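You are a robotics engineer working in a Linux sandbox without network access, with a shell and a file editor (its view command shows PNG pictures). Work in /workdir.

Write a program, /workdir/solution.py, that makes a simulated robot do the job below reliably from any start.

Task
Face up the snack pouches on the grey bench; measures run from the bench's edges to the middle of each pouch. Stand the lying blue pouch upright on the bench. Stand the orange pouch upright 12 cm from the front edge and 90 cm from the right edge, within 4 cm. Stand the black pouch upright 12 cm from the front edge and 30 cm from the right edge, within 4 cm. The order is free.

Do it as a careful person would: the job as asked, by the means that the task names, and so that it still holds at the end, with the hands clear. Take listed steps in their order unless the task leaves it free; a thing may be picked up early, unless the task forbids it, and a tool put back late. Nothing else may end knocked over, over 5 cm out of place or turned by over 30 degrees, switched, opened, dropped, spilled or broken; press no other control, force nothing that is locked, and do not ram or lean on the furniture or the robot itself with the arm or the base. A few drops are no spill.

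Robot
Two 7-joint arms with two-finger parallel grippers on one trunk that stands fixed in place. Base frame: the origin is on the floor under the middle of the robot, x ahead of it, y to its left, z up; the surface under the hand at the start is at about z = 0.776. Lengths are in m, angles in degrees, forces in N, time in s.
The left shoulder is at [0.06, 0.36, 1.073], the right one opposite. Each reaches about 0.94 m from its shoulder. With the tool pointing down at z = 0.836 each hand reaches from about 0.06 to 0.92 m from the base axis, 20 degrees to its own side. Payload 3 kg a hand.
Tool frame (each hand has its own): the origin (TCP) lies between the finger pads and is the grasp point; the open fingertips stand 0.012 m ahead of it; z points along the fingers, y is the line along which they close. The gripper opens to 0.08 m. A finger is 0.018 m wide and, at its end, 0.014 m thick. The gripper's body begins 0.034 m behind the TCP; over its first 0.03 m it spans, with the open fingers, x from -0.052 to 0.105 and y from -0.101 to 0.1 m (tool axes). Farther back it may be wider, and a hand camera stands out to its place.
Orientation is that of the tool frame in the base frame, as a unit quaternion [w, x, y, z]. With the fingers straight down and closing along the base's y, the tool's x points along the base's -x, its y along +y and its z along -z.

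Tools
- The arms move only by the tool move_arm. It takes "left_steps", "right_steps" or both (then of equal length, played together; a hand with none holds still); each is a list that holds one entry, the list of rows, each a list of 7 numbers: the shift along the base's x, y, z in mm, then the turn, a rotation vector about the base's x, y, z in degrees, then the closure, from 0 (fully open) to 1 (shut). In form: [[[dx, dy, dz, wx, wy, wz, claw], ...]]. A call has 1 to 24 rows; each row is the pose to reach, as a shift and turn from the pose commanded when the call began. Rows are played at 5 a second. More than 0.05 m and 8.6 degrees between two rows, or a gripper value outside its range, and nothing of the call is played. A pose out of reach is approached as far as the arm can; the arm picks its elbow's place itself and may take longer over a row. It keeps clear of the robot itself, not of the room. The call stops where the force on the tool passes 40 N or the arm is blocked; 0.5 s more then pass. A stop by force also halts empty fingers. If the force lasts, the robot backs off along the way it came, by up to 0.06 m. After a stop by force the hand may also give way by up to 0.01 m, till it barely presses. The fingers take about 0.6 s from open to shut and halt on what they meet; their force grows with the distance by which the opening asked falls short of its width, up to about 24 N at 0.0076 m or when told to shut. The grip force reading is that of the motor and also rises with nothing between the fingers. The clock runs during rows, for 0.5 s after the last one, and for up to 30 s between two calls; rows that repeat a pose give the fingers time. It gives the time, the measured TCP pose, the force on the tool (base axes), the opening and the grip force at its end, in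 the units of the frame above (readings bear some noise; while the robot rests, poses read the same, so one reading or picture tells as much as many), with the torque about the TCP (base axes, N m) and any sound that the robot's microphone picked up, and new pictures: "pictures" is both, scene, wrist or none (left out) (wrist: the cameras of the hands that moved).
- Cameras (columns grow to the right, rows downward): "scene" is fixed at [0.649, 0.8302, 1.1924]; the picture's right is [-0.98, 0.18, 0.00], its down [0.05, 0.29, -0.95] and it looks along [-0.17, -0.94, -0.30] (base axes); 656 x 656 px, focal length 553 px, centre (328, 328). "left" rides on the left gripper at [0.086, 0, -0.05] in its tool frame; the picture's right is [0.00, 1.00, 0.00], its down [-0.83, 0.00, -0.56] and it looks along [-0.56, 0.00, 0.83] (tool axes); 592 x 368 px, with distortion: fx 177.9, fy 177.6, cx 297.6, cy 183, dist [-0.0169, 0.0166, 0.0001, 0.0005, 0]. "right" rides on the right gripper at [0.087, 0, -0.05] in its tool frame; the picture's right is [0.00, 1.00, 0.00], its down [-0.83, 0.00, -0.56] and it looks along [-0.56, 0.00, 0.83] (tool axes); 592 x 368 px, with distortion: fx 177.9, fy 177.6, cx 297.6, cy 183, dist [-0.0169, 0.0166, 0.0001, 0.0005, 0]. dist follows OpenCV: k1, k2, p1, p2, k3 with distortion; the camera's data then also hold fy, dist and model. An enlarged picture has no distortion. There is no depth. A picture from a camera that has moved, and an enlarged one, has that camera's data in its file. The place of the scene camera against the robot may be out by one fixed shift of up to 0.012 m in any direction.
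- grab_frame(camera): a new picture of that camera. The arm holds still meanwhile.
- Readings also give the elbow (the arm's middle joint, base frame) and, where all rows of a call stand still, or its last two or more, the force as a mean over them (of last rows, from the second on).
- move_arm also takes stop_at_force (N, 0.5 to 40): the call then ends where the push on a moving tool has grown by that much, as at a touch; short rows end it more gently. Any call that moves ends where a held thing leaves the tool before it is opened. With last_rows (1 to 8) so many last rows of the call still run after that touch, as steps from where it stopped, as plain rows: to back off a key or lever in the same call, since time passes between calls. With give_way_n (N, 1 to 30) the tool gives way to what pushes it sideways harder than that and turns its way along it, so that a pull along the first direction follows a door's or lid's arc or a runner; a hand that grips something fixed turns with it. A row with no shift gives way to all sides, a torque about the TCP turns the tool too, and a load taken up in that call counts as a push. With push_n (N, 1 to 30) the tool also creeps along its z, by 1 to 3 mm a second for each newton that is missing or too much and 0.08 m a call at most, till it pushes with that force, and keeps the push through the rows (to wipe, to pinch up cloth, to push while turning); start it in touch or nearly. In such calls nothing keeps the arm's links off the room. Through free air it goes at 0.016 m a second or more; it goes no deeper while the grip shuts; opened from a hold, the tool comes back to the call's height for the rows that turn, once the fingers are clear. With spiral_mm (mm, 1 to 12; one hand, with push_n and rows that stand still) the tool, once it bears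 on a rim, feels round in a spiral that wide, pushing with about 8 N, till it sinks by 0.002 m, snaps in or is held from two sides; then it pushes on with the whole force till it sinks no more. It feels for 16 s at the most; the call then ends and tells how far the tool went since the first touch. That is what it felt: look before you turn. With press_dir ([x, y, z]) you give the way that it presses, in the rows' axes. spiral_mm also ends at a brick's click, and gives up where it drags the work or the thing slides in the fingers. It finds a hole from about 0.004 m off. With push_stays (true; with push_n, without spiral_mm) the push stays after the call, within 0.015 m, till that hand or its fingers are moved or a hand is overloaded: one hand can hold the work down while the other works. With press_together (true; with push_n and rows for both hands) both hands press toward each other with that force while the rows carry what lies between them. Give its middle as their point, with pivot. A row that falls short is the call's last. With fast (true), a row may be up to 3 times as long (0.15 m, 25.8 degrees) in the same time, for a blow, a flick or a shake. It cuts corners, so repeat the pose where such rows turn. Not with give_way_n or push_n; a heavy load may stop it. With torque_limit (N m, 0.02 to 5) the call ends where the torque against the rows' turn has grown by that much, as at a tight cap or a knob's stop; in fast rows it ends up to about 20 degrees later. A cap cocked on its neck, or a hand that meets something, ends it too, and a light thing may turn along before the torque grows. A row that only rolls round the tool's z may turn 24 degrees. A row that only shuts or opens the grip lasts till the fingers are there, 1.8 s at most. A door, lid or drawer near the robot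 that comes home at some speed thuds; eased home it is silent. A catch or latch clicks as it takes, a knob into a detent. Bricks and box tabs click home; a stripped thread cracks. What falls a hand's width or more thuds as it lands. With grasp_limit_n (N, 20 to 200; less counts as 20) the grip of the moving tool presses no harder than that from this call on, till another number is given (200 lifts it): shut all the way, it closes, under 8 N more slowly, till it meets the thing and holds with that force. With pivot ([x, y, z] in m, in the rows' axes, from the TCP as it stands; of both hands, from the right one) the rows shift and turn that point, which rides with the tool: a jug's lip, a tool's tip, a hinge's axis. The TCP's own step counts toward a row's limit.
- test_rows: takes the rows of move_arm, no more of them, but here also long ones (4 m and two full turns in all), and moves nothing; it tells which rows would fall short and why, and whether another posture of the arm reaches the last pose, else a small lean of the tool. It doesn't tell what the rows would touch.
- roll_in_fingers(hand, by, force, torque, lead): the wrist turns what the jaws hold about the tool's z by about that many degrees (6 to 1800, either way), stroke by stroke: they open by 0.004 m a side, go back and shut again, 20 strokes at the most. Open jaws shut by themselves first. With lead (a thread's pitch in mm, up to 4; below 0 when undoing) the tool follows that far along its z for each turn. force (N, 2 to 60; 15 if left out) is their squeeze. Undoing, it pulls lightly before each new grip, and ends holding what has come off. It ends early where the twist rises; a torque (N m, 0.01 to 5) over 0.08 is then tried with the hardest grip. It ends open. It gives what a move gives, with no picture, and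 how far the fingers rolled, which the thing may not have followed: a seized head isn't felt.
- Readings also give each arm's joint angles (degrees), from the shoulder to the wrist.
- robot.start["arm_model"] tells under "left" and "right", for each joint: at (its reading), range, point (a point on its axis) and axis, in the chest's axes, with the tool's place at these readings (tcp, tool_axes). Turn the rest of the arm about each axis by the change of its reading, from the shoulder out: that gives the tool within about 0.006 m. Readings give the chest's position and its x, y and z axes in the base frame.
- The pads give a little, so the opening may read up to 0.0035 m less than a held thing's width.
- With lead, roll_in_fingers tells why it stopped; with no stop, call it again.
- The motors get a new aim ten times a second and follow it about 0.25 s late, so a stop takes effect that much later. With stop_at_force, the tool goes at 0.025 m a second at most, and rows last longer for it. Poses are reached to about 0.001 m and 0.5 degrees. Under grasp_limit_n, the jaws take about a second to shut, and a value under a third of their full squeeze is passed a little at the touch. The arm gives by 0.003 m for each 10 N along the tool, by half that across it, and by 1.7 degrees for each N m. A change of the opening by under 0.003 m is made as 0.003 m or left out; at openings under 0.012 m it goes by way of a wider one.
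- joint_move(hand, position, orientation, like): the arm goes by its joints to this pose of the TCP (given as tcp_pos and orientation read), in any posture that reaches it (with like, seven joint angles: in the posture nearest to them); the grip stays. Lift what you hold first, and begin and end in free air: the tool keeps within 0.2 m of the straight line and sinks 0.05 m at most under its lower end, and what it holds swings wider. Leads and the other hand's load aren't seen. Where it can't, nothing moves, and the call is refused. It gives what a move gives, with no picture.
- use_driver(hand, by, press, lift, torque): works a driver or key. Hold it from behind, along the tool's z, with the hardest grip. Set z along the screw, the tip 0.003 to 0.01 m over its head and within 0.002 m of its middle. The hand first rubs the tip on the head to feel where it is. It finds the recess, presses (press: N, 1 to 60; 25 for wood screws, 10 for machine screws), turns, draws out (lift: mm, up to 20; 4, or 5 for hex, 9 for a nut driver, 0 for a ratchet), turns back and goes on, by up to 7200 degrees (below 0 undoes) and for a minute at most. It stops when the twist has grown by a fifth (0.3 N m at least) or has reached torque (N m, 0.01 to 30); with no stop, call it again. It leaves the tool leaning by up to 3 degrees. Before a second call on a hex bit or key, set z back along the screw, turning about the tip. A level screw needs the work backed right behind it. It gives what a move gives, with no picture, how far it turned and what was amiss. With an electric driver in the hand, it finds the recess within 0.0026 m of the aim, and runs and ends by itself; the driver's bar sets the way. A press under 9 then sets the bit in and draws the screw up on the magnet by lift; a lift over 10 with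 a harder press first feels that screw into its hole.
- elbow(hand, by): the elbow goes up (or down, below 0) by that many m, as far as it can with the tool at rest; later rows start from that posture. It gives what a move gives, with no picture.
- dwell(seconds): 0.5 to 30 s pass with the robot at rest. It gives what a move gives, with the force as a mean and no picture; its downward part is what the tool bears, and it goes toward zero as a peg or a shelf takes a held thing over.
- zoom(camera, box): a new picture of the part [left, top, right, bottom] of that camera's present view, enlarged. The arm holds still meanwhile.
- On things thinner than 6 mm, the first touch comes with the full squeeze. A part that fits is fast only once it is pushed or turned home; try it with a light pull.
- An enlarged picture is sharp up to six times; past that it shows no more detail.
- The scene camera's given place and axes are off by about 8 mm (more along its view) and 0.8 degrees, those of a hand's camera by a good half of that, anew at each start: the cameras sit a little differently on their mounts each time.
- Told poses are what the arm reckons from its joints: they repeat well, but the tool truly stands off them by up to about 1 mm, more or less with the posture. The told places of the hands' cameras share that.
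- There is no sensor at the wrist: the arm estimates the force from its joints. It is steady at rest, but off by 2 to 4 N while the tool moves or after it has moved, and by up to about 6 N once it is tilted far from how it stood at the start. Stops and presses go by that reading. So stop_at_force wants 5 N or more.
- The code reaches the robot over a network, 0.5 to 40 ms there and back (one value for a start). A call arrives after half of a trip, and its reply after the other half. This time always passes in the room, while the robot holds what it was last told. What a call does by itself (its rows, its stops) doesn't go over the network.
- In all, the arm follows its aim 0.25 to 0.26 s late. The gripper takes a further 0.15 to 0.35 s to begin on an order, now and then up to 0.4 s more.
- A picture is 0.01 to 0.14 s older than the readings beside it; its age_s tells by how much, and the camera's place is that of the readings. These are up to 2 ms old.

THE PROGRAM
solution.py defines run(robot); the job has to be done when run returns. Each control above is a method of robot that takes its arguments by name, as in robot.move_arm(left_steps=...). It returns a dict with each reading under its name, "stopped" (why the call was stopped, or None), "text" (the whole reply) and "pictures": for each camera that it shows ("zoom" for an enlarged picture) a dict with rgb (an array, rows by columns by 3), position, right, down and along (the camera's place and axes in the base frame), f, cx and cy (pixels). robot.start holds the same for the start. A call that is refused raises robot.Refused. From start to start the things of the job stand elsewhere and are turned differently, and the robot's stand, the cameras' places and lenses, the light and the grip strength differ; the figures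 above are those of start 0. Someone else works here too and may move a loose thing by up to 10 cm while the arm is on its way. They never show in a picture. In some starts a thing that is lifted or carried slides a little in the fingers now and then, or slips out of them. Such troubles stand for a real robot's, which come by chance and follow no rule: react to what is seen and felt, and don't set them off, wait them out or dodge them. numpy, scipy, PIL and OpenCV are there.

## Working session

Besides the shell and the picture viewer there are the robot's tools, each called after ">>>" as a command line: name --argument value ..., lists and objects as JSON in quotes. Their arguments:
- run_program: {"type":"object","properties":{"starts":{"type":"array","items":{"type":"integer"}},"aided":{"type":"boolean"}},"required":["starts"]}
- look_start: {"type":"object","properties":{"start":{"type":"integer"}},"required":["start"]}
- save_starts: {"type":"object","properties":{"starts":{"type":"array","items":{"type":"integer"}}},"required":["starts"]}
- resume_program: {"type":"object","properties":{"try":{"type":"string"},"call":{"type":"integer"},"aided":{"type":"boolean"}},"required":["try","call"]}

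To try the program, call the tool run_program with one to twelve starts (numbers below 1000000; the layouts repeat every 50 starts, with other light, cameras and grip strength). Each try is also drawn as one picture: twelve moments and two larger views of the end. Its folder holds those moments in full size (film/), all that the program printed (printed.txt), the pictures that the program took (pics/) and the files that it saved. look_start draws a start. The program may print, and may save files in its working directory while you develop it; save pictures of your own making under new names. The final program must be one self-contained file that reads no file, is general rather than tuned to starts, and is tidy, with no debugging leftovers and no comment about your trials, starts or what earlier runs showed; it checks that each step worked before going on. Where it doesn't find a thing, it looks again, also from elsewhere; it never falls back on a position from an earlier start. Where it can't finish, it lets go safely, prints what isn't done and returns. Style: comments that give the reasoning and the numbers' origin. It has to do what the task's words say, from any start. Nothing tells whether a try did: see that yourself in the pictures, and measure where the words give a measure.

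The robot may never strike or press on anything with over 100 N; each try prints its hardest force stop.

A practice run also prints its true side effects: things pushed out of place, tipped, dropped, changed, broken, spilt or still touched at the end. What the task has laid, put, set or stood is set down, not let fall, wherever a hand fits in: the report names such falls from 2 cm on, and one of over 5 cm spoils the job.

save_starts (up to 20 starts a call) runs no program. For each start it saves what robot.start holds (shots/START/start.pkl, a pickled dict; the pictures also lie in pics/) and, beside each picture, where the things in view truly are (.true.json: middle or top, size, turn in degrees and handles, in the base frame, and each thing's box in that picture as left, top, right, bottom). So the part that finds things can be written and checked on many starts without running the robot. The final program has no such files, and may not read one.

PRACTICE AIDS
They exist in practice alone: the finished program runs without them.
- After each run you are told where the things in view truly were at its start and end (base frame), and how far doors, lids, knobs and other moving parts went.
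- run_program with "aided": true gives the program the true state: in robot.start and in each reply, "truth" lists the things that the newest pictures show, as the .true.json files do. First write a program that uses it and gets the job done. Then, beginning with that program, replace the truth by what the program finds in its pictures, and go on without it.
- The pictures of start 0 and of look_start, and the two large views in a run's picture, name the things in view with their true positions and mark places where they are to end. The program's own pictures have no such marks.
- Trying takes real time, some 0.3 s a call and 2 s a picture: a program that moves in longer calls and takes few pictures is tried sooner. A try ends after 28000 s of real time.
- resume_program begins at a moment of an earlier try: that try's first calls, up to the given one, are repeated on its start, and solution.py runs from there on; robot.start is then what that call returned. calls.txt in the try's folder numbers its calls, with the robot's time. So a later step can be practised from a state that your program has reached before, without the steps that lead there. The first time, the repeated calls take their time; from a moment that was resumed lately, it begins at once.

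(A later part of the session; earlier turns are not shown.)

View /workdir/dev/w.png

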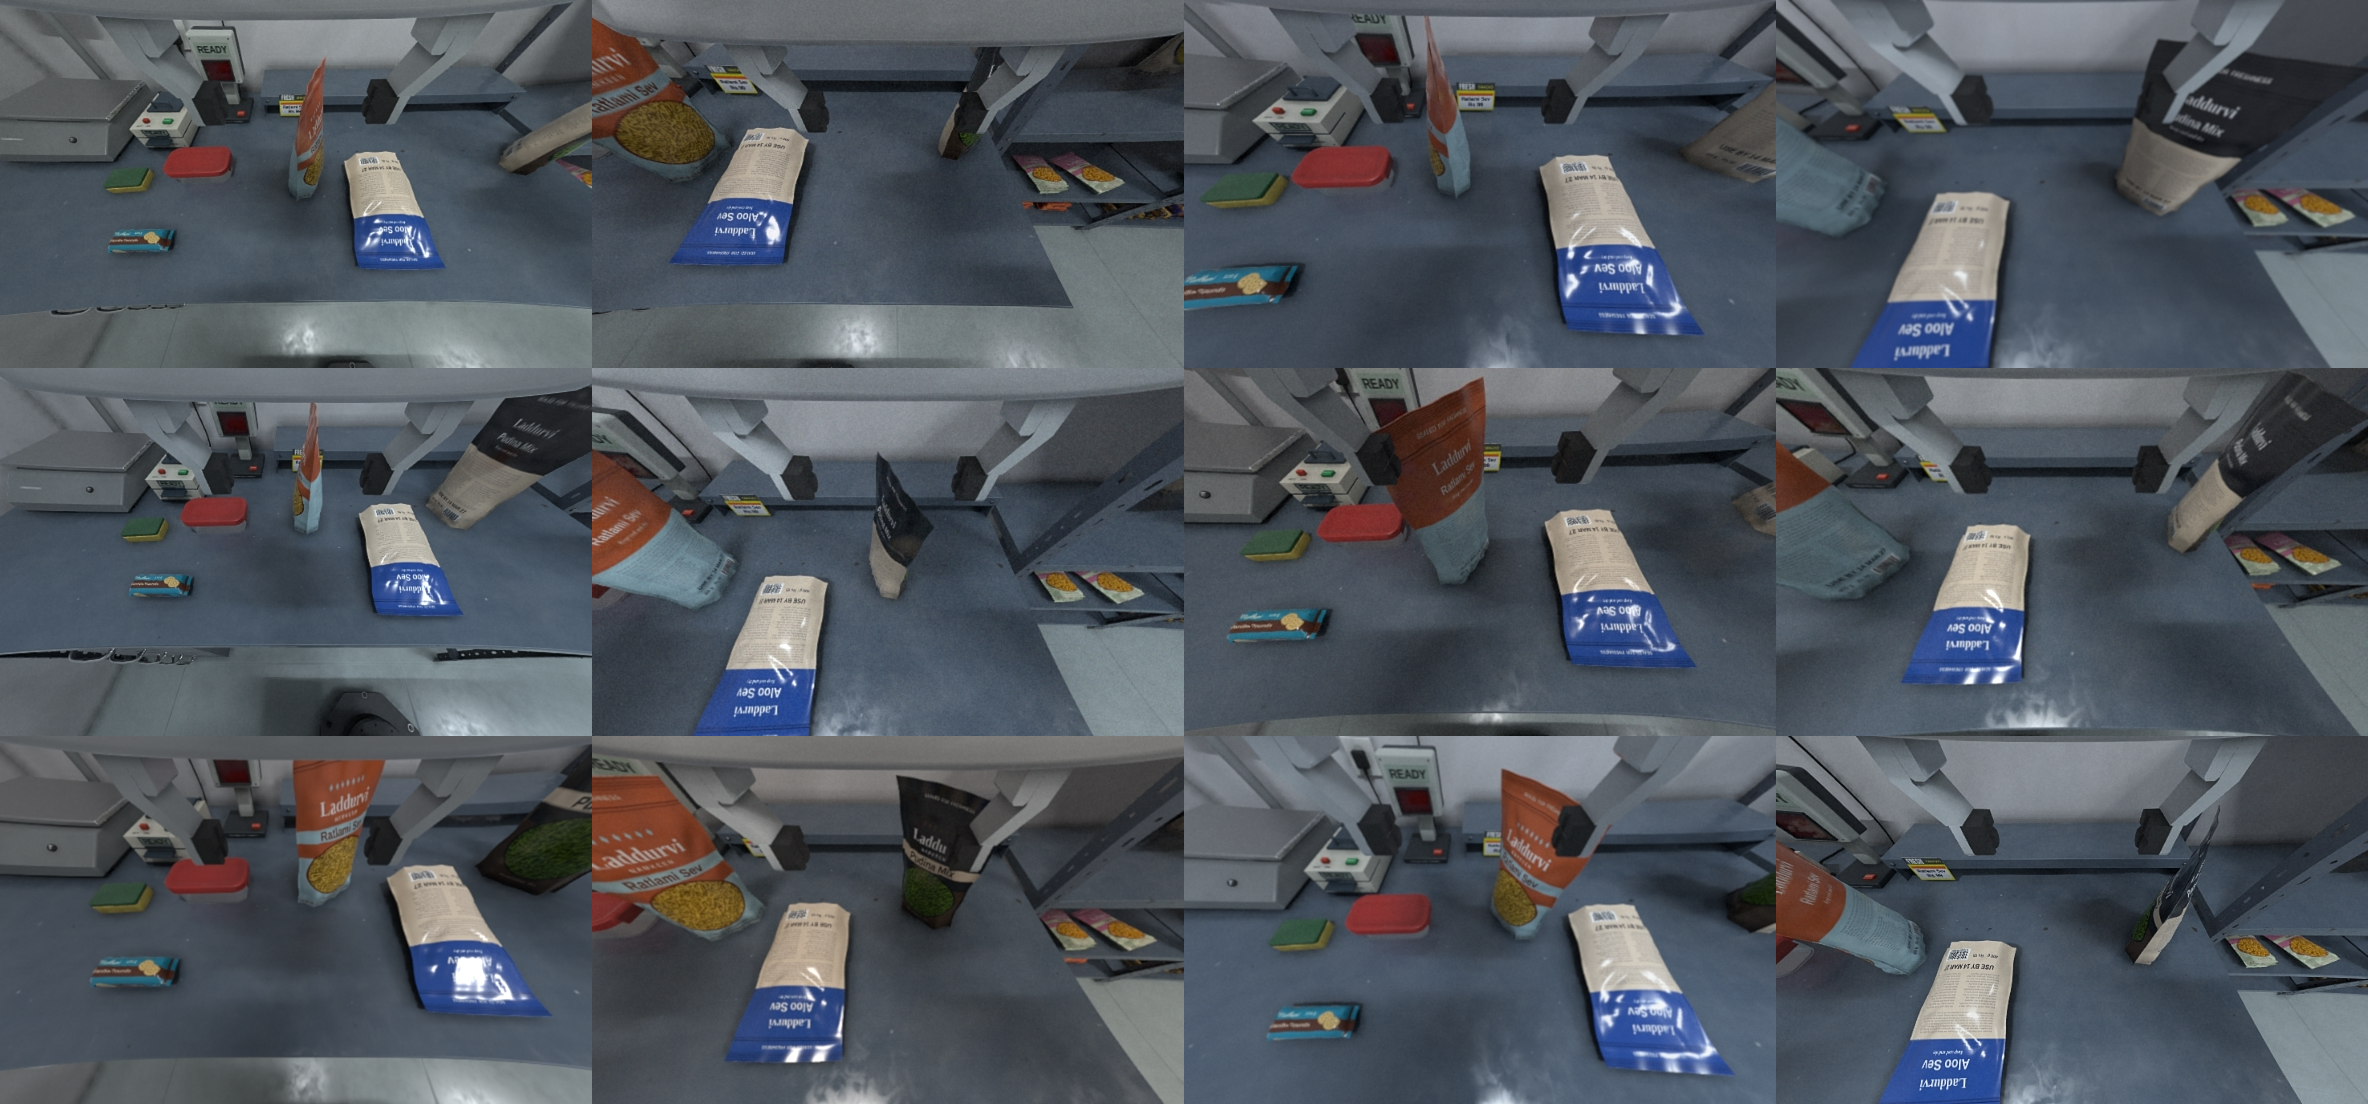

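View /workdir/dev/z.png

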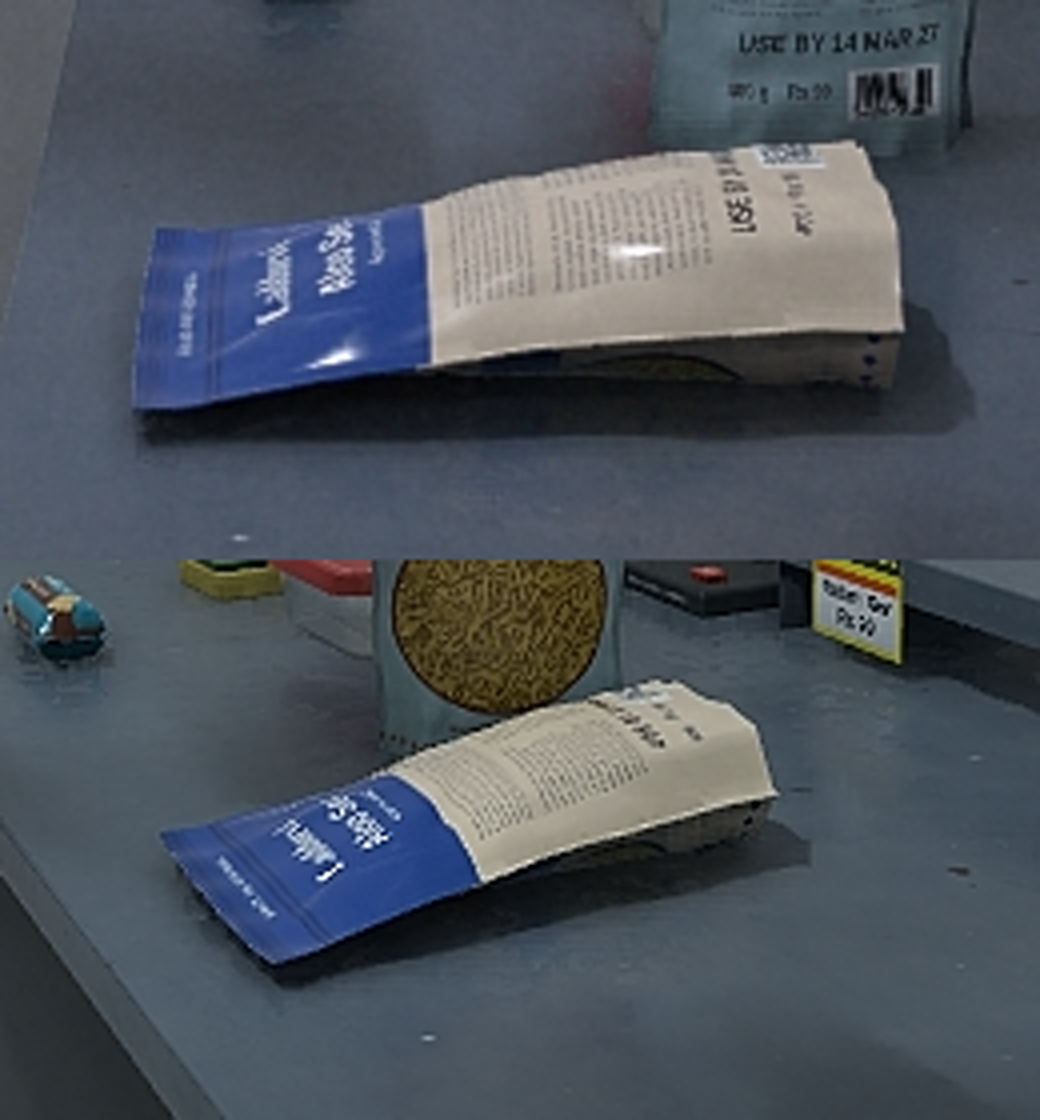

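```bash
cd /workdir; cat > dev/lib.py <<'E'
import numpy as np, cv2, pickle
from scipy.spatial.transform import Rotation as Rot
DOWN=Rot.from_quat([0,1,0,0])
def rz(a): return Rot.from_euler('z',a,degrees=True)
def ry(a): return Rot.from_euler('y',a,degrees=True)
def rx(a): return Rot.from_euler('x',a,degrees=True)
class B:
    def __init__(s,robot):
        s.r=robot; s.last=robot.start; s.p={}; s.R={}; s.g={}; s.n=0; s.log=[]
        for h in('left','right'):
            s.sync(h); s.g[h]=0. if s.last[h+'_width']>.07 else 1.
    def sync(s,h):
        q=s.last[h+'_orientation']; s.p[h]=np.array(s.last[h+'_tcp_pos']); s.R[h]=Rot.from_quat([*q[1:],q[0]])
    def dense(s,h,way,step,turn):
        p,R,g=s.p[h],s.R[h],s.g[h]; out=[]
        for p1,R1,g1 in way:
            p1=p if p1 is None else np.array(p1,float); R1=R if R1 is None else R1; g1=g if g1 is None else g1
            v=(R1*R.inv()).as_rotvec()
            n=int(max(1,np.ceil(np.linalg.norm(p1-p)/step),np.ceil(np.degrees(np.linalg.norm(v))/turn)))
            for i in range(1,n+1): out.append((p+(p1-p)*i/n,Rot.from_rotvec(v*i/n)*R,g+(g1-g)*i/n))
            p,R,g=p1,R1,g1
        return out
    def rows(s,h,ps):
        return [[[*map(float,(p-s.p[h])*1e3),*map(float,(R*s.R[h].inv()).as_rotvec(degrees=True)),float(g)] for p,R,g in ps]]
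    def path(s,h,way,step=.04,turn=8,**kw):
        ps=s.dense(h,way,step,turn)
        for i in range(0,len(ps),24):
            c=ps[i:i+24]
            s.last=s.r.move_arm(**{h+'_steps':s.rows(h,c)},**kw)
            s.p[h],s.R[h],s.g[h]=c[-1]
            e=np.linalg.norm(s.p[h]-s.last[h+'_tcp_pos'])
            if s.last['stopped'] or e>.004:
                print('STOP',h,e,s.last['text']); s.sync(h); return False
        return True
    def go(s,h,p=None,R=None,g=None,**kw): return s.path(h,[(p,R,g)],**kw)
    def test(s,h,way):
        return s.r.test_rows(**{h+'_steps':s.rows(h,way)})
    def snap(s,cam,tag='',box=None):
        r=s.r.grab_frame(camera=cam) if box is None else s.r.zoom(camera=cam,box=box)
        pic=list(r['pictures'].values())[0]
        s.log.append(dict(tag=tag,cam=cam,pic=pic,truth=r.get('truth'),read={k:v for k,v in s.last.items() if k not in('pictures','arm_model')}))
        pickle.dump(s.log,open('log.pkl','wb'))
        return r
    def state(s,h,tag=''):
        l=s.last; print(tag,'t',l['t'],'p',l[h+'_tcp_pos'],'F',l[h+'_ft_force'],'M',l[h+'_moment'],'w',l[h+'_width'],l[h+'_grip_force'],'q',l[h+'_joint angles'])
def thing(r,name):
    t=r['truth']; t=t['things'] if isinstance(t,dict) else t
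    for x in t:
        if name in x['name']: return x
E
cat > dev/e1.py <<'E'
def run(robot):
    b=B(robot)
    print(robot.start['truth'])
    c=np.array(thing(robot.start,'aloo')['centre'])
    b.go('left',[0.45,0.33,1.28],DOWN); b.state('left')
    b.go('right',[0.45,-0.30,1.28],DOWN); b.state('right')
    r=b.snap('left'); print(r.keys(), r['text'])
    b.snap('right')
    r=b.snap('right',box=[100,0,500,300]); print(r['text'],{k:(v if k!='rgb' else v.shape) for k,v in r['pictures']['zoom'].items()})
    print(b.test('right',[(np.array([0.7,-.3,1.1]),DOWN,0),(np.array([0.9,-.3,1.1]),DOWN,0)]))
    print(b.test('right',[(np.array([0.7,-.3,1.1]),DOWN,0)]))
    b.go('right',[0.45,-0.30,1.28],ry(20)*DOWN); b.snap('right')
    b.go('right',[0.45,-0.30,1.20],DOWN)
    # side views of the lying pouch
    b.go('right',[c[0]-.05,c[1]-0.2,1.12],rz(90)*DOWN)
    b.go('right',[c[0]-.08,c[1]-0.17,0.87],rz(90)*DOWN); b.state('right'); b.snap('right'); b.snap('right',box=[100,40,500,290])
    b.go('right',[c[0]-.1,c[1]-0.17,0.83],rz(90)*ry(-20)*DOWN); b.state('right'); b.snap('right'); b.snap('right',box=[100,40,500,290])
    b.go('right',[c[0]-.05,c[1]-0.2,1.12],rz(90)*DOWN)
    b.snap('scene')
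E
cat dev/lib.py dev/e1.py > solution.py
```

```text
(no output)
```

>>> run_program --starts '[0]' --aided true

```text
start 0: the program ran to its end; ended at 15 s after 19 calls; force stops 0; side effects: none; picture: runs/004_start0/film.png
truly, at the start (base frame, m): aloo sev pouch middle [0.599, -0.02, 0.814], turned -90.0 degrees; filling bench top [0.8, 0.26, 0.776], turned -90.0 degrees; ratlami sev pouch middle [0.755, 0.176, 0.917], turned -165.0 degrees; pudina mix pouch middle [0.758, -0.374, 0.917], turned 61.0 degrees; lid middle [0.725, 0.465, 0.835], turned -88.0 degrees; vanilla round pack middle [0.52, 0.55, 0.798], turned -90.0 degrees; food box middle [0.725, 0.465, 0.806], turned -88.0 degrees
truly, at the end (base frame, m): aloo sev pouch middle [0.599, -0.02, 0.814], turned -90.0 degrees; filling bench top [0.8, 0.26, 0.776], turned -90.0 degrees; ratlami sev pouch middle [0.755, 0.176, 0.917], turned -165.0 degrees; pudina mix pouch middle [0.758, -0.374, 0.917], turned 61.0 degrees
 'foot_top_z': [0.776, 0.837]}]
 t 1.8 p [0.4495, 0.3304, 1.2795] F [-0.4, 0.8, 0.8] M [-0.05, 0.01, -0.03] w 0.0799 0.1 q [2.5, -28.6, 1.3, 116.4, 0.7, 92.0, 3.6]
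 t 3.4 p [0.4507, -0.2997, 1.2802] F [0.0, 0.3, -2.1] M [-0.1, 0.22, -0.08] w 0.0799 0.2 q [5.6, -27.9, 2.3, 115.9, 1.1, 91.8, 7.7]
dict_keys(['stopped', 'text', 'taken', 'truth', 'pictures']) taken
1.24 times; it has an f, cx and cy of its own {'position': array([ 0.3642, -0.2993,  1.3301]), 'right': array([-9.e-04,  1.e+00,  1.e-04]), 'down': array([8.257e-01, 7.000e-04, 5.641e-01]), 'along': array([ 5.641e-01,  6.000e-04, -8.257e-01]), 'f': 220.7, 'cx': 293.5, 'cy': 227.2, 'age_s': 0.025, 'rgb': (373, 592, 3)}
{'stopped': None, 'text': 'right hand would fall short: row 2 (row 2: the arm is stretched; short by 0.074 m and 0.0 degrees; no clear posture reaches the last pose from here)', 'right hand would fall short': 'row 2 (row 2: the arm is stretched; short by 0.074 m and 0.0 degrees; no clear posture reaches the last pose from here)', 'truth': [{'name': 'aloo sev pouch', 'centre': [0.599, -0.02, 0.814], 'size': [0.185, 0.076, 0.283], 'yaw': -90.0, 'tilt': 90, 'foot_top_z': [0.776, 0.852]}, {'name': 'filling bench', 'top': [0.8, 0.26, 0.776], 'size': [1.68, 0.78], 'yaw': -90.0}, {'name': 'ratlami sev pouch', 'centre': [0.755, 0.176, 0.917], 'size': [0.185, 0.08, 0.283], 'yaw': -165.0, 'tilt': 0, 'foot_top_z': [0.776, 1.059]}, {'name': 'pudina mix pouch', 'centre': [0.758, -0.374, 0.917], 'size': [0.185, 0.078, 0.282], 'yaw': 61.0, 'tilt': 0, 'foot_top_z': [0.776, 1.058]}], 'pictures': {}}
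{'stopped': None, 'text': 'every row is in reach', 'every row is in reach': '', 'truth': [{'name': 'aloo sev pouch', 'centre': [0.599, -0.02, 0.814], 'size': [0.185, 0.076, 0.283], 'yaw': -90.0, 'tilt': 90, 'foot_top_z': [0.776, 0.852]}, {'name': 'filling bench', 'top': [0.8, 0.26, 0.776], 'size': [1.68, 0.78], 'yaw': -90.0}, {'name': 'ratlami sev pouch', 'centre': [0.755, 0.176, 0.917], 'size': [0.185, 0.08, 0.283], 'yaw': -165.0, 'tilt': 0, 'foot_top_z': [0.776, 1.059]}, {'name': 'pudina mix pouch', 'centre': [0.758, -0.374, 0.917], 'size': [0.185, 0.078, 0.282], 'yaw': 61.0, 'tilt': 0, 'foot_top_z': [0.776, 1.058]}], 'pictures': {}}
 t 10.8 p [0.5185, -0.1898, 0.8696] F [-2.5, -0.5, 0.1] M [-0.14, -0.26, 0.09] w 0.0799 0.1 q [21.4, 10.5, -1.0, 139.6, 0.5, 29.9, -70.1]
 t 12.3 p [0.4986, -0.1904, 0.8302] F [-0.9, -1.0, -1.0] M [0.01, 0.04, -0.05] w 0.0799 0.1 q [4.9, 14.7, 15.3, 143.3, 45.2, 21.5, -112.7]
```

```bash
cd /workdir; ls runs/004_start0 runs/004_start0/pics; cat runs/004_start0/calls.txt | cut -c1-200; cat > dev/show.py <<'E'
import sys,pickle,cv2,numpy as np
def sheet(ims,n=3,w=592):
    ims=[cv2.resize(i,(w,int(i.shape[0]*w/i.shape[1])),interpolation=cv2.INTER_AREA if i.shape[1]>w else cv2.INTER_CUBIC) for i in ims]
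    rows=[]
    for k in range(0,len(ims),n):
        r=ims[k:k+n]; h=max(i.shape[0] for i in r)
        r=[np.pad(i,((0,h-i.shape[0]),(0,0),(0,0))) for i in r]+[np.zeros((h,w,3),np.uint8)]*(n-len(r))
        rows.append(np.hstack(r))
    return np.vstack(rows)
if __name__=='__main__':
    L=pickle.load(open(sys.argv[1]+'/log.pkl','rb'))
    n=int(sys.argv[2]) if len(sys.argv)>2 else 3
    idx=eval(sys.argv[3]) if len(sys.argv)>3 else range(len(L))
    w=int(sys.argv[4]) if len(sys.argv)>4 else 592
    ims=[]
    for i in idx:
        l=L[i]; im=l['pic']['rgb'][...,::-1]
        if l['pic']['down'][2]>0: im=im[::-1,::-1]
        im=im.copy(); cv2.putText(im,f"{i} {l['tag']}",(4,16),0,.5,(0,255,255),1); ims.append(im)
    cv2.imwrite('dev/v.png',sheet(ims,n,w))
E
python3 dev/show.py runs/004_start0
```

```text
runs/004_start0:
calls.txt
film
film.png
log.pkl
pics
printed.txt
solution.py

runs/004_start0/pics:
000_left.json
000_left.png
000_right.json
000_right.png
000_scene.json
000_scene.png
003_left.json
003_left.png
004_right.json
004_right.png
005_zoom.json
005_zoom.png
009_right.json
009_right.png
014_right.json
014_right.png
015_zoom.json
015_zoom.png
018_right.json
018_right.png
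019_zoom.json
019_zoom.png
021_scene.json
021_scene.png
1 1.8 s move_arm
2 3.4 s move_arm
3 3.4 s grab_frame
4 3.4 s grab_frame
5 3.5 s zoom
6 3.5 s test_rows
7 3.5 s test_rows
8 4.7 s move_arm
9 4.7 s grab_frame
10 5.9 s move_arm
11 8.9 s move_arm
12 10.8 s move_arm
13 10.9 s grab_frame
14 10.9 s zoom
15 12.3 s move_arm
16 12.3 s grab_frame
17 12.4 s zoom
18 14.5 s move_arm
19 14.6 s grab_frame
```

View /workdir/dev/v.png

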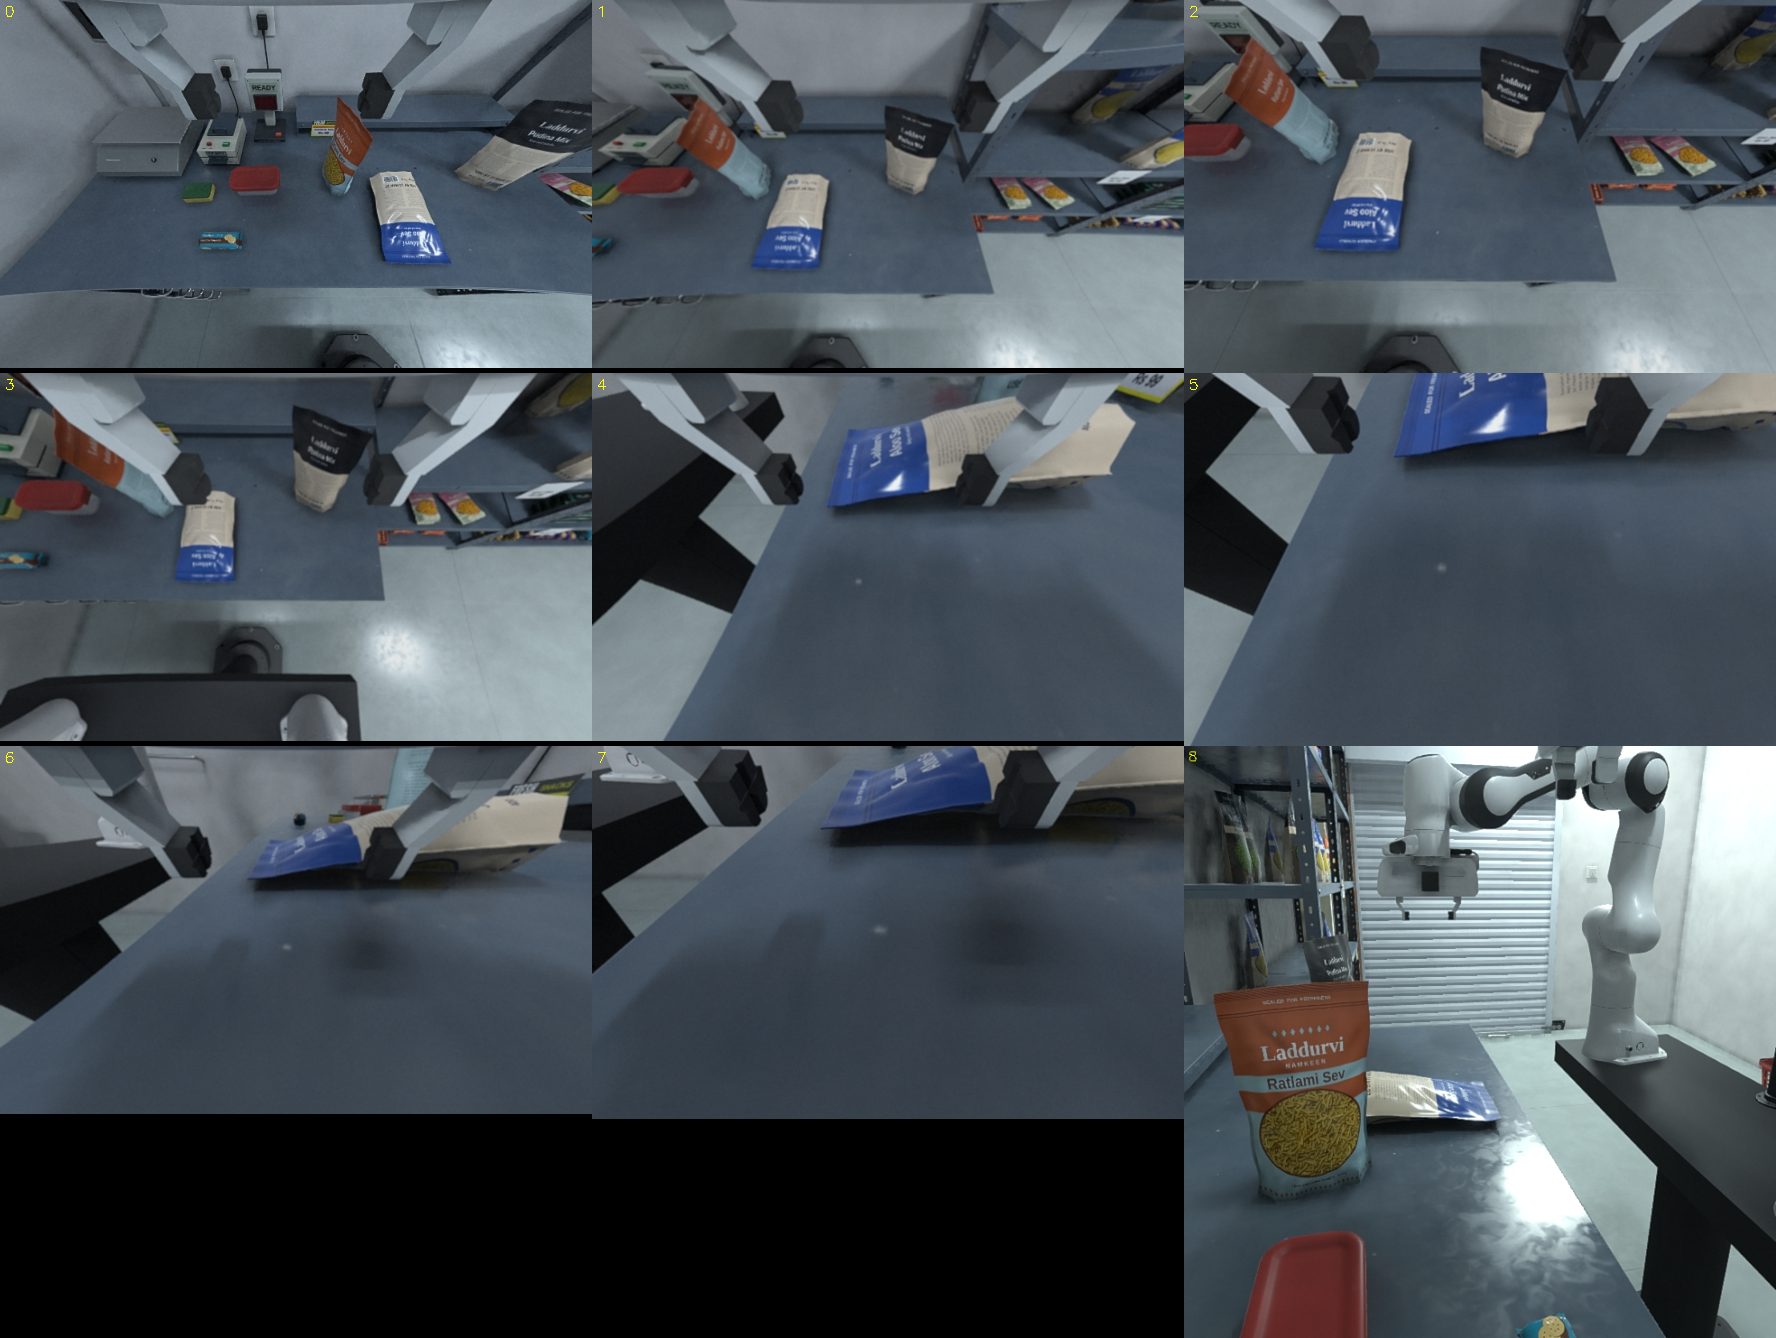

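```bash
cd /workdir; cat > dev/geo.py <<'E'
import numpy as np,cv2
def axes(p): return np.array([p['right'],p['down'],p['along']],float)
def proj(p,X):
    c=(np.asarray(X,float)-p['position'])@axes(p).T
    x,y=c[...,0]/c[...,2],c[...,1]/c[...,2]
    if 'dist' in p:
        k1,k2,p1,p2,k3=p['dist']; r=x*x+y*y; k=1+k1*r+k2*r*r+k3*r**3
        x,y=x*k+2*p1*x*y+p2*(r+2*x*x),y*k+p1*(r+2*y*y)+2*p2*x*y
    return np.stack([p['f']*x+p['cx'],p.get('fy',p['f'])*y+p['cy']],-1)
def ray(p,uv):
    K=np.array([[p['f'],0,p['cx']],[0,p.get('fy',p['f']),p['cy']],[0,0,1]])
    n=cv2.undistortPoints(np.array(uv,float).reshape(-1,1,2),K,np.array(p.get('dist',np.zeros(5)),float)).reshape(-1,2)
    d=np.c_[n,np.ones(len(n))]@axes(p); return d/np.linalg.norm(d,axis=1)[:,None]
def tri(obs):
    A=np.zeros((3,3));b=np.zeros(3)
    for p,uv in obs:
        d=ray(p,uv)[0]; M=np.eye(3)-np.outer(d,d); A+=M; b+=M@p['position']
    X=np.linalg.solve(A,b); return X,[np.round(proj(p,X)-uv,1) for p,uv in obs]
def onz(p,uv,z):
    d=ray(p,uv); return p['position']+d*((z-p['position'][2])/d[:,2])[:,None]
E
cat > dev/t1.py <<'E'
import pickle,sys; sys.path.insert(0,'dev')
from geo import *
L=pickle.load(open('runs/004_start0/log.pkl','rb'))
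def o(i,x,y):
    p=L[i]['pic']; H,W=p['rgb'].shape[:2]
    x-=592*(i%3); y-=373*(i//3)
    return (p,np.array([W-1-x,H-1-y],float))
print('right seal corner',tri([o(1,821,268),o(2,1398,251),o(4,828,506),o(5,1395,456),o(6,248,878),o(7,820,828),o(0,451,263)]))
print('left seal corner',tri([o(1,752,267),o(2,1315,249),o(4,834,431),o(0,385,263),o(7,851,764)]))
print('bench corner',tri([o(1,993,294),o(2,1616,281),o(3,384,600)]),onz(*o(2,1616,281),.776))
print('post',onz(*o(2,1585,145),.776),onz(*o(2,1591,184),.776))
print('black top',tri([o(2,1480,48),o(0,532,99),o(3,292,407)]),tri([o(2,1567,69),o(3,373,430),o(1,955,123)]))
E
python3 dev/t1.py
```

```text
right seal corner (array([ 0.45337902, -0.11498116,  0.78626452]), [array([1. , 1.2]), array([-2.1,  3.2]), array([ 0.9, -0.1]), array([-0.2,  0.2]), array([ 1. , -0.2]), array([-0.8,  0.7]), array([-1. , -3.4])])
left seal corner (array([0.44909368, 0.06975986, 0.7960867 ]), [array([ 0.6, -0.9]), array([-0.,  0.]), array([-9.6,  2.8]), array([-2.9, -4.1]), array([ 2.6, -2.8])])
bench corner (array([ 0.39572047, -0.65752971,  0.63860748]), [array([-0.3,  0.3]), array([ 0.1, -0.4]), array([0.2, 0. ])]) [[ 0.39020209 -0.58688335  0.776     ]]
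post [[ 0.74227445 -0.61339067  0.776     ]] [[ 0.61427149 -0.59591904  0.776     ]]
black top (array([ 0.8162528 , -0.29560445,  1.05330492]), [array([-0. ,  2.3]), array([ 1.4, -2.6]), array([0.1, 0.8])]) (array([ 0.84861789, -0.5205818 ,  0.96985695]), [array([-0.3,  0.3]), array([-0.5, -0.1]), array([ 0.7, -0.1])])
```

```bash
cd /workdir; cat >> dev/lib.py <<'E'
def axes(p): return np.array([p['right'],p['down'],p['along']],float)
CAMAX=np.array([[0,1,0],[-.827,0,-.562],[-.562,0,.827]])
def zoomat(b,h,X,size,tag=''):
    R=b.R[h].as_matrix(); pos=b.p[h]+R@[.086,0,-.05]; A=CAMAX@R.T
    c=A@(np.array(X)-pos); u=178*c[0]/c[2]+297.6; v=178*c[1]/c[2]+183; r=178*size/c[2]/2
    box=[int(max(0,u-r)),int(max(0,v-r*.62)),int(min(591,u+r)),int(min(367,v+r*.62))]
    return b.snap(h,tag,box=box)
E
cat > dev/e2.py <<'E'
def run(robot):
    b=B(robot)
    c=np.array(thing(robot.start,'aloo')['centre'])
    top=np.array([c[0]-.147,c[1],.79])
    b.go('left',[0.45,0.33,1.25],DOWN)
    h='right'
    b.go(h,[0.40,c[1],1.1],DOWN)
    b.go(h,[0.40,c[1],0.9],DOWN); b.state(h); zoomat(b,h,top,.3,'front')
    b.go(h,[0.36,c[1],0.79],DOWN); b.state(h); b.snap(h); zoomat(b,h,top,.3,'front low')
    b.go(h,[0.34,c[1],0.80],ry(-25)*DOWN); b.state(h); b.snap(h); zoomat(b,h,top,.3,'front low')
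    b.go(h,[0.40,c[1],0.9],DOWN)
    b.go(h,[c[0]-.08,c[1]-.17,0.95],rz(90)*DOWN)
    b.go(h,[c[0]-.08,c[1]-.15,0.95],rz(90)*ry(-30)*DOWN); zoomat(b,h,c,.4,'side')
    b.go(h,[c[0]-.08,c[1]-.16,0.87],rz(90)*ry(-45)*DOWN); zoomat(b,h,c,.4,'side')
    b.go(h,[c[0]-.08,c[1]-.17,0.95],rz(90)*DOWN)
    b.go(h,[top[0]+.015,c[1],0.9],DOWN,1)
    for dx in(.015,.06,.12,.2):
        b.go(h,[top[0]+dx,c[1],0.885],DOWN,1)
        b.go(h,[top[0]+dx,c[1],0.79],stop_at_force=6); b.state(h,f'probe {dx}'); r=b.snap(h,'probe'); print(thing(r,'aloo'))
        b.go(h,[top[0]+dx,c[1],0.885])
    b.snap('scene')
E
cat dev/lib.py dev/e2.py > solution.py
```

```text
(no output)
```

>>> run_program --starts '[4]' --aided true

```text
start 4: the program ran to its end; ended at 41 s after 35 calls; force stops 0; side effects: none; picture: runs/005_start4/film.png
truly, at the start (base frame, m): aloo sev pouch middle [0.549, 0.03, 0.814], turned -90.0 degrees; filling bench top [0.75, 0.31, 0.776], turned -90.0 degrees; ratlami sev pouch middle [0.707, 0.305, 0.917], turned -170.0 degrees; pudina mix pouch middle [0.727, -0.357, 0.917], turned 53.0 degrees; lid middle [0.675, 0.515, 0.835], turned -88.0 degrees; food box middle [0.675, 0.515, 0.806], turned -88.0 degrees; vanilla round pack middle [0.47, 0.6, 0.798], turned -90.0 degrees
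truly, at the end (base frame, m): aloo sev pouch middle [0.547, 0.03, 0.8]; filling bench top [0.75, 0.31, 0.776], turned -90.0 degrees; ratlami sev pouch middle [0.707, 0.305, 0.917], turned -170.0 degrees; pudina mix pouch middle [0.727, -0.357, 0.917], turned 53.0 degrees; price card middle [0.944, 0.25, 0.832], turned -90.0 degrees
01, 1.25]
left_orientation: [-0.001, 0.0, 1.0, -0.001]
left_ft_force: [0.3, -1.5, -0.7]
left_moment: [0.17, 0.07, -0.14]
left_width: 0.08
left_grip_force: 0.0
left_joint angles: [4.2, -29.5, 0.1, 121.6, 0.1, 87.9, 4.3]
left_elbow: [-0.0231, 0.3662, 1.3889]
right_tcp_pos: [0.5223, 0.0296, 0.8368]
right_orientation: [0.001, -0.001, 1.0, 0.0]
right_ft_force: [0.5, 1.0, 1.7]
right_moment: [-0.24, 0.05, -0.09]
right_width: 0.0
right_grip_force: 25.9
right_joint angles: [44.9, 29.3, -4.8, 115.3, 4.0, 35.4, 37.4]
right_elbow: [0.2249, -0.2051, 1.308]
right joints allow a turn about the tool's z of: [110.0, -280.0]
chest position: [-0.0001, -0.0001, 1.0728]
chest axes: [[1.0, 0.0, 0.0001], [0.0, 1.0, 0.0001], [-0.0001, -0.0001, 1.0]]
stopped in row 2 (right hand): the force on the tool changed by as much as was asked; the commanded pose now lies on the row's line, as far along as the tool got
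probe 0.12 t 36.0 p [0.5223, 0.0296, 0.8368] F [0.5, 1.0, 1.7] M [-0.24, 0.05, -0.09] w 0.0 25.9 q [44.9, 29.3, -4.8, 115.3, 4.0, 35.4, 37.4]
{'name': 'aloo sev pouch', 'centre': [0.547, 0.03, 0.8], 'corners': [[0.688, -0.048, 0.814], [0.688, 0.109, 0.814], [0.406, 0.121, 0.781], [0.406, -0.063, 0.778]], 'top_z': 0.848}
STOP right 0.06380015673961935 t: 40.4
left_tcp_pos: [0.4496, 0.33, 1.25]
left_orientation: [-0.001, 0.0, 1.0, -0.001]
left_ft_force: [-0.4, -1.4, 0.1]
left_moment: [0.09, 0.07, 0.02]
left_width: 0.08
left_grip_force: 0.1
left_joint angles: [4.2, -29.5, 0.1, 121.6, 0.1, 87.9, 4.3]
left_elbow: [-0.0231, 0.3659, 1.389]
right_tcp_pos: [0.6021, 0.0301, 0.8538]
right_orientation: [0.0, 0.003, 1.0, -0.001]
right_ft_force: [0.1, 1.3, 3.5]
right_moment: [-0.34, 0.01, -0.03]
right_width: 0.0
right_grip_force: 25.3
right_joint angles: [40.3, 36.4, -5.0, 99.5, 4.2, 44.3, 33.5]
right_elbow: [0.2579, -0.2009, 1.2781]
right joints allow a turn about the tool's z of: [110.0, -270.0]
chest position: [-0.0002, -0.0002, 1.0728]
chest axes: [[1.0, 0.0, 0.0002], [0.0, 1.0, 0.0001], [-0.0002, -0.0001, 1.0]]
stopped in row 2 (right hand): the force on the tool changed by as much as was asked; the commanded pose now lies on the row's line, as far along as the tool got
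probe 0.2 t 40.4 p [0.6021, 0.0301, 0.8538] F [0.1, 1.3, 3.5] M [-0.34, 0.01, -0.03] w 0.0 25.3 q [40.3, 36.4, -5.0, 99.5, 4.2, 44.3, 33.5]
{'name': 'aloo sev pouch', 'centre': [0.547, 0.03, 0.8], 'corners': [[0.688, -0.048, 0.813], [0.688, 0.109, 0.813], [0.406, 0.121, 0.781], [0.406, -0.064, 0.778]], 'top_z': 0.848}
```

```bash
cd /workdir; grep -E "^(probe|\{| t)" runs/005_start4/printed.txt; python3 dev/show.py runs/005_start4
```

```text
 t 5.8 p [0.3997, 0.0303, 0.8994] F [-0.5, 0.5, 0.6] M [-0.18, 0.02, 0.09] w 0.08 0.0 q [28.7, 11.0, 20.0, 133.7, -6.3, 36.2, 53.4]
 t 7.0 p [0.36, 0.0304, 0.7904] F [0.2, -0.1, -0.4] M [-0.07, 0.2, 0.02] w 0.08 0.2 q [35.5, 23.9, 14.5, 137.2, -16.9, 20.4, 64.7]
 t 8.7 p [0.3402, 0.0298, 0.7997] F [1.0, 0.4, 0.4] M [-0.16, 0.04, -0.05] w 0.08 0.1 q [83.7, 23.2, -30.2, 140.9, -64.2, 10.6, 119.5]
probe 0.015 t 25.4 p [0.4167, 0.0302, 0.7908] F [-0.2, -0.3, 3.1] M [-0.09, 0.1, 0.02] w 0.0 25.5 q [52.0, 26.6, -3.9, 130.4, 4.5, 23.3, 44.2]
{'name': 'aloo sev pouch', 'centre': [0.547, 0.03, 0.8], 'corners': [[0.688, -0.048, 0.814], [0.688, 0.109, 0.813], [0.406, 0.119, 0.781], [0.406, -0.061, 0.778]], 'top_z': 0.848}
probe 0.06 t 31.2 p [0.4624, 0.0309, 0.815] F [-1.6, 0.5, 2.2] M [-0.28, 0.01, 0.0] w 0.0 25.2 q [48.8, 26.7, -4.4, 124.5, 4.0, 28.9, 41.3]
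{'name': 'aloo sev pouch', 'centre': [0.547, 0.03, 0.8], 'corners': [[0.688, -0.048, 0.814], [0.688, 0.109, 0.813], [0.407, 0.121, 0.781], [0.406, -0.063, 0.778]], 'top_z': 0.848}
probe 0.12 t 36.0 p [0.5223, 0.0296, 0.8368] F [0.5, 1.0, 1.7] M [-0.24, 0.05, -0.09] w 0.0 25.9 q [44.9, 29.3, -4.8, 115.3, 4.0, 35.4, 37.4]
{'name': 'aloo sev pouch', 'centre': [0.547, 0.03, 0.8], 'corners': [[0.688, -0.048, 0.814], [0.688, 0.109, 0.814], [0.406, 0.121, 0.781], [0.406, -0.063, 0.778]], 'top_z': 0.848}
probe 0.2 t 40.4 p [0.6021, 0.0301, 0.8538] F [0.1, 1.3, 3.5] M [-0.34, 0.01, -0.03] w 0.0 25.3 q [40.3, 36.4, -5.0, 99.5, 4.2, 44.3, 33.5]
{'name': 'aloo sev pouch', 'centre': [0.547, 0.03, 0.8], 'corners': [[0.688, -0.048, 0.813], [0.688, 0.109, 0.813], [0.406, 0.121, 0.781], [0.406, -0.064, 0.778]], 'top_z': 0.848}
```

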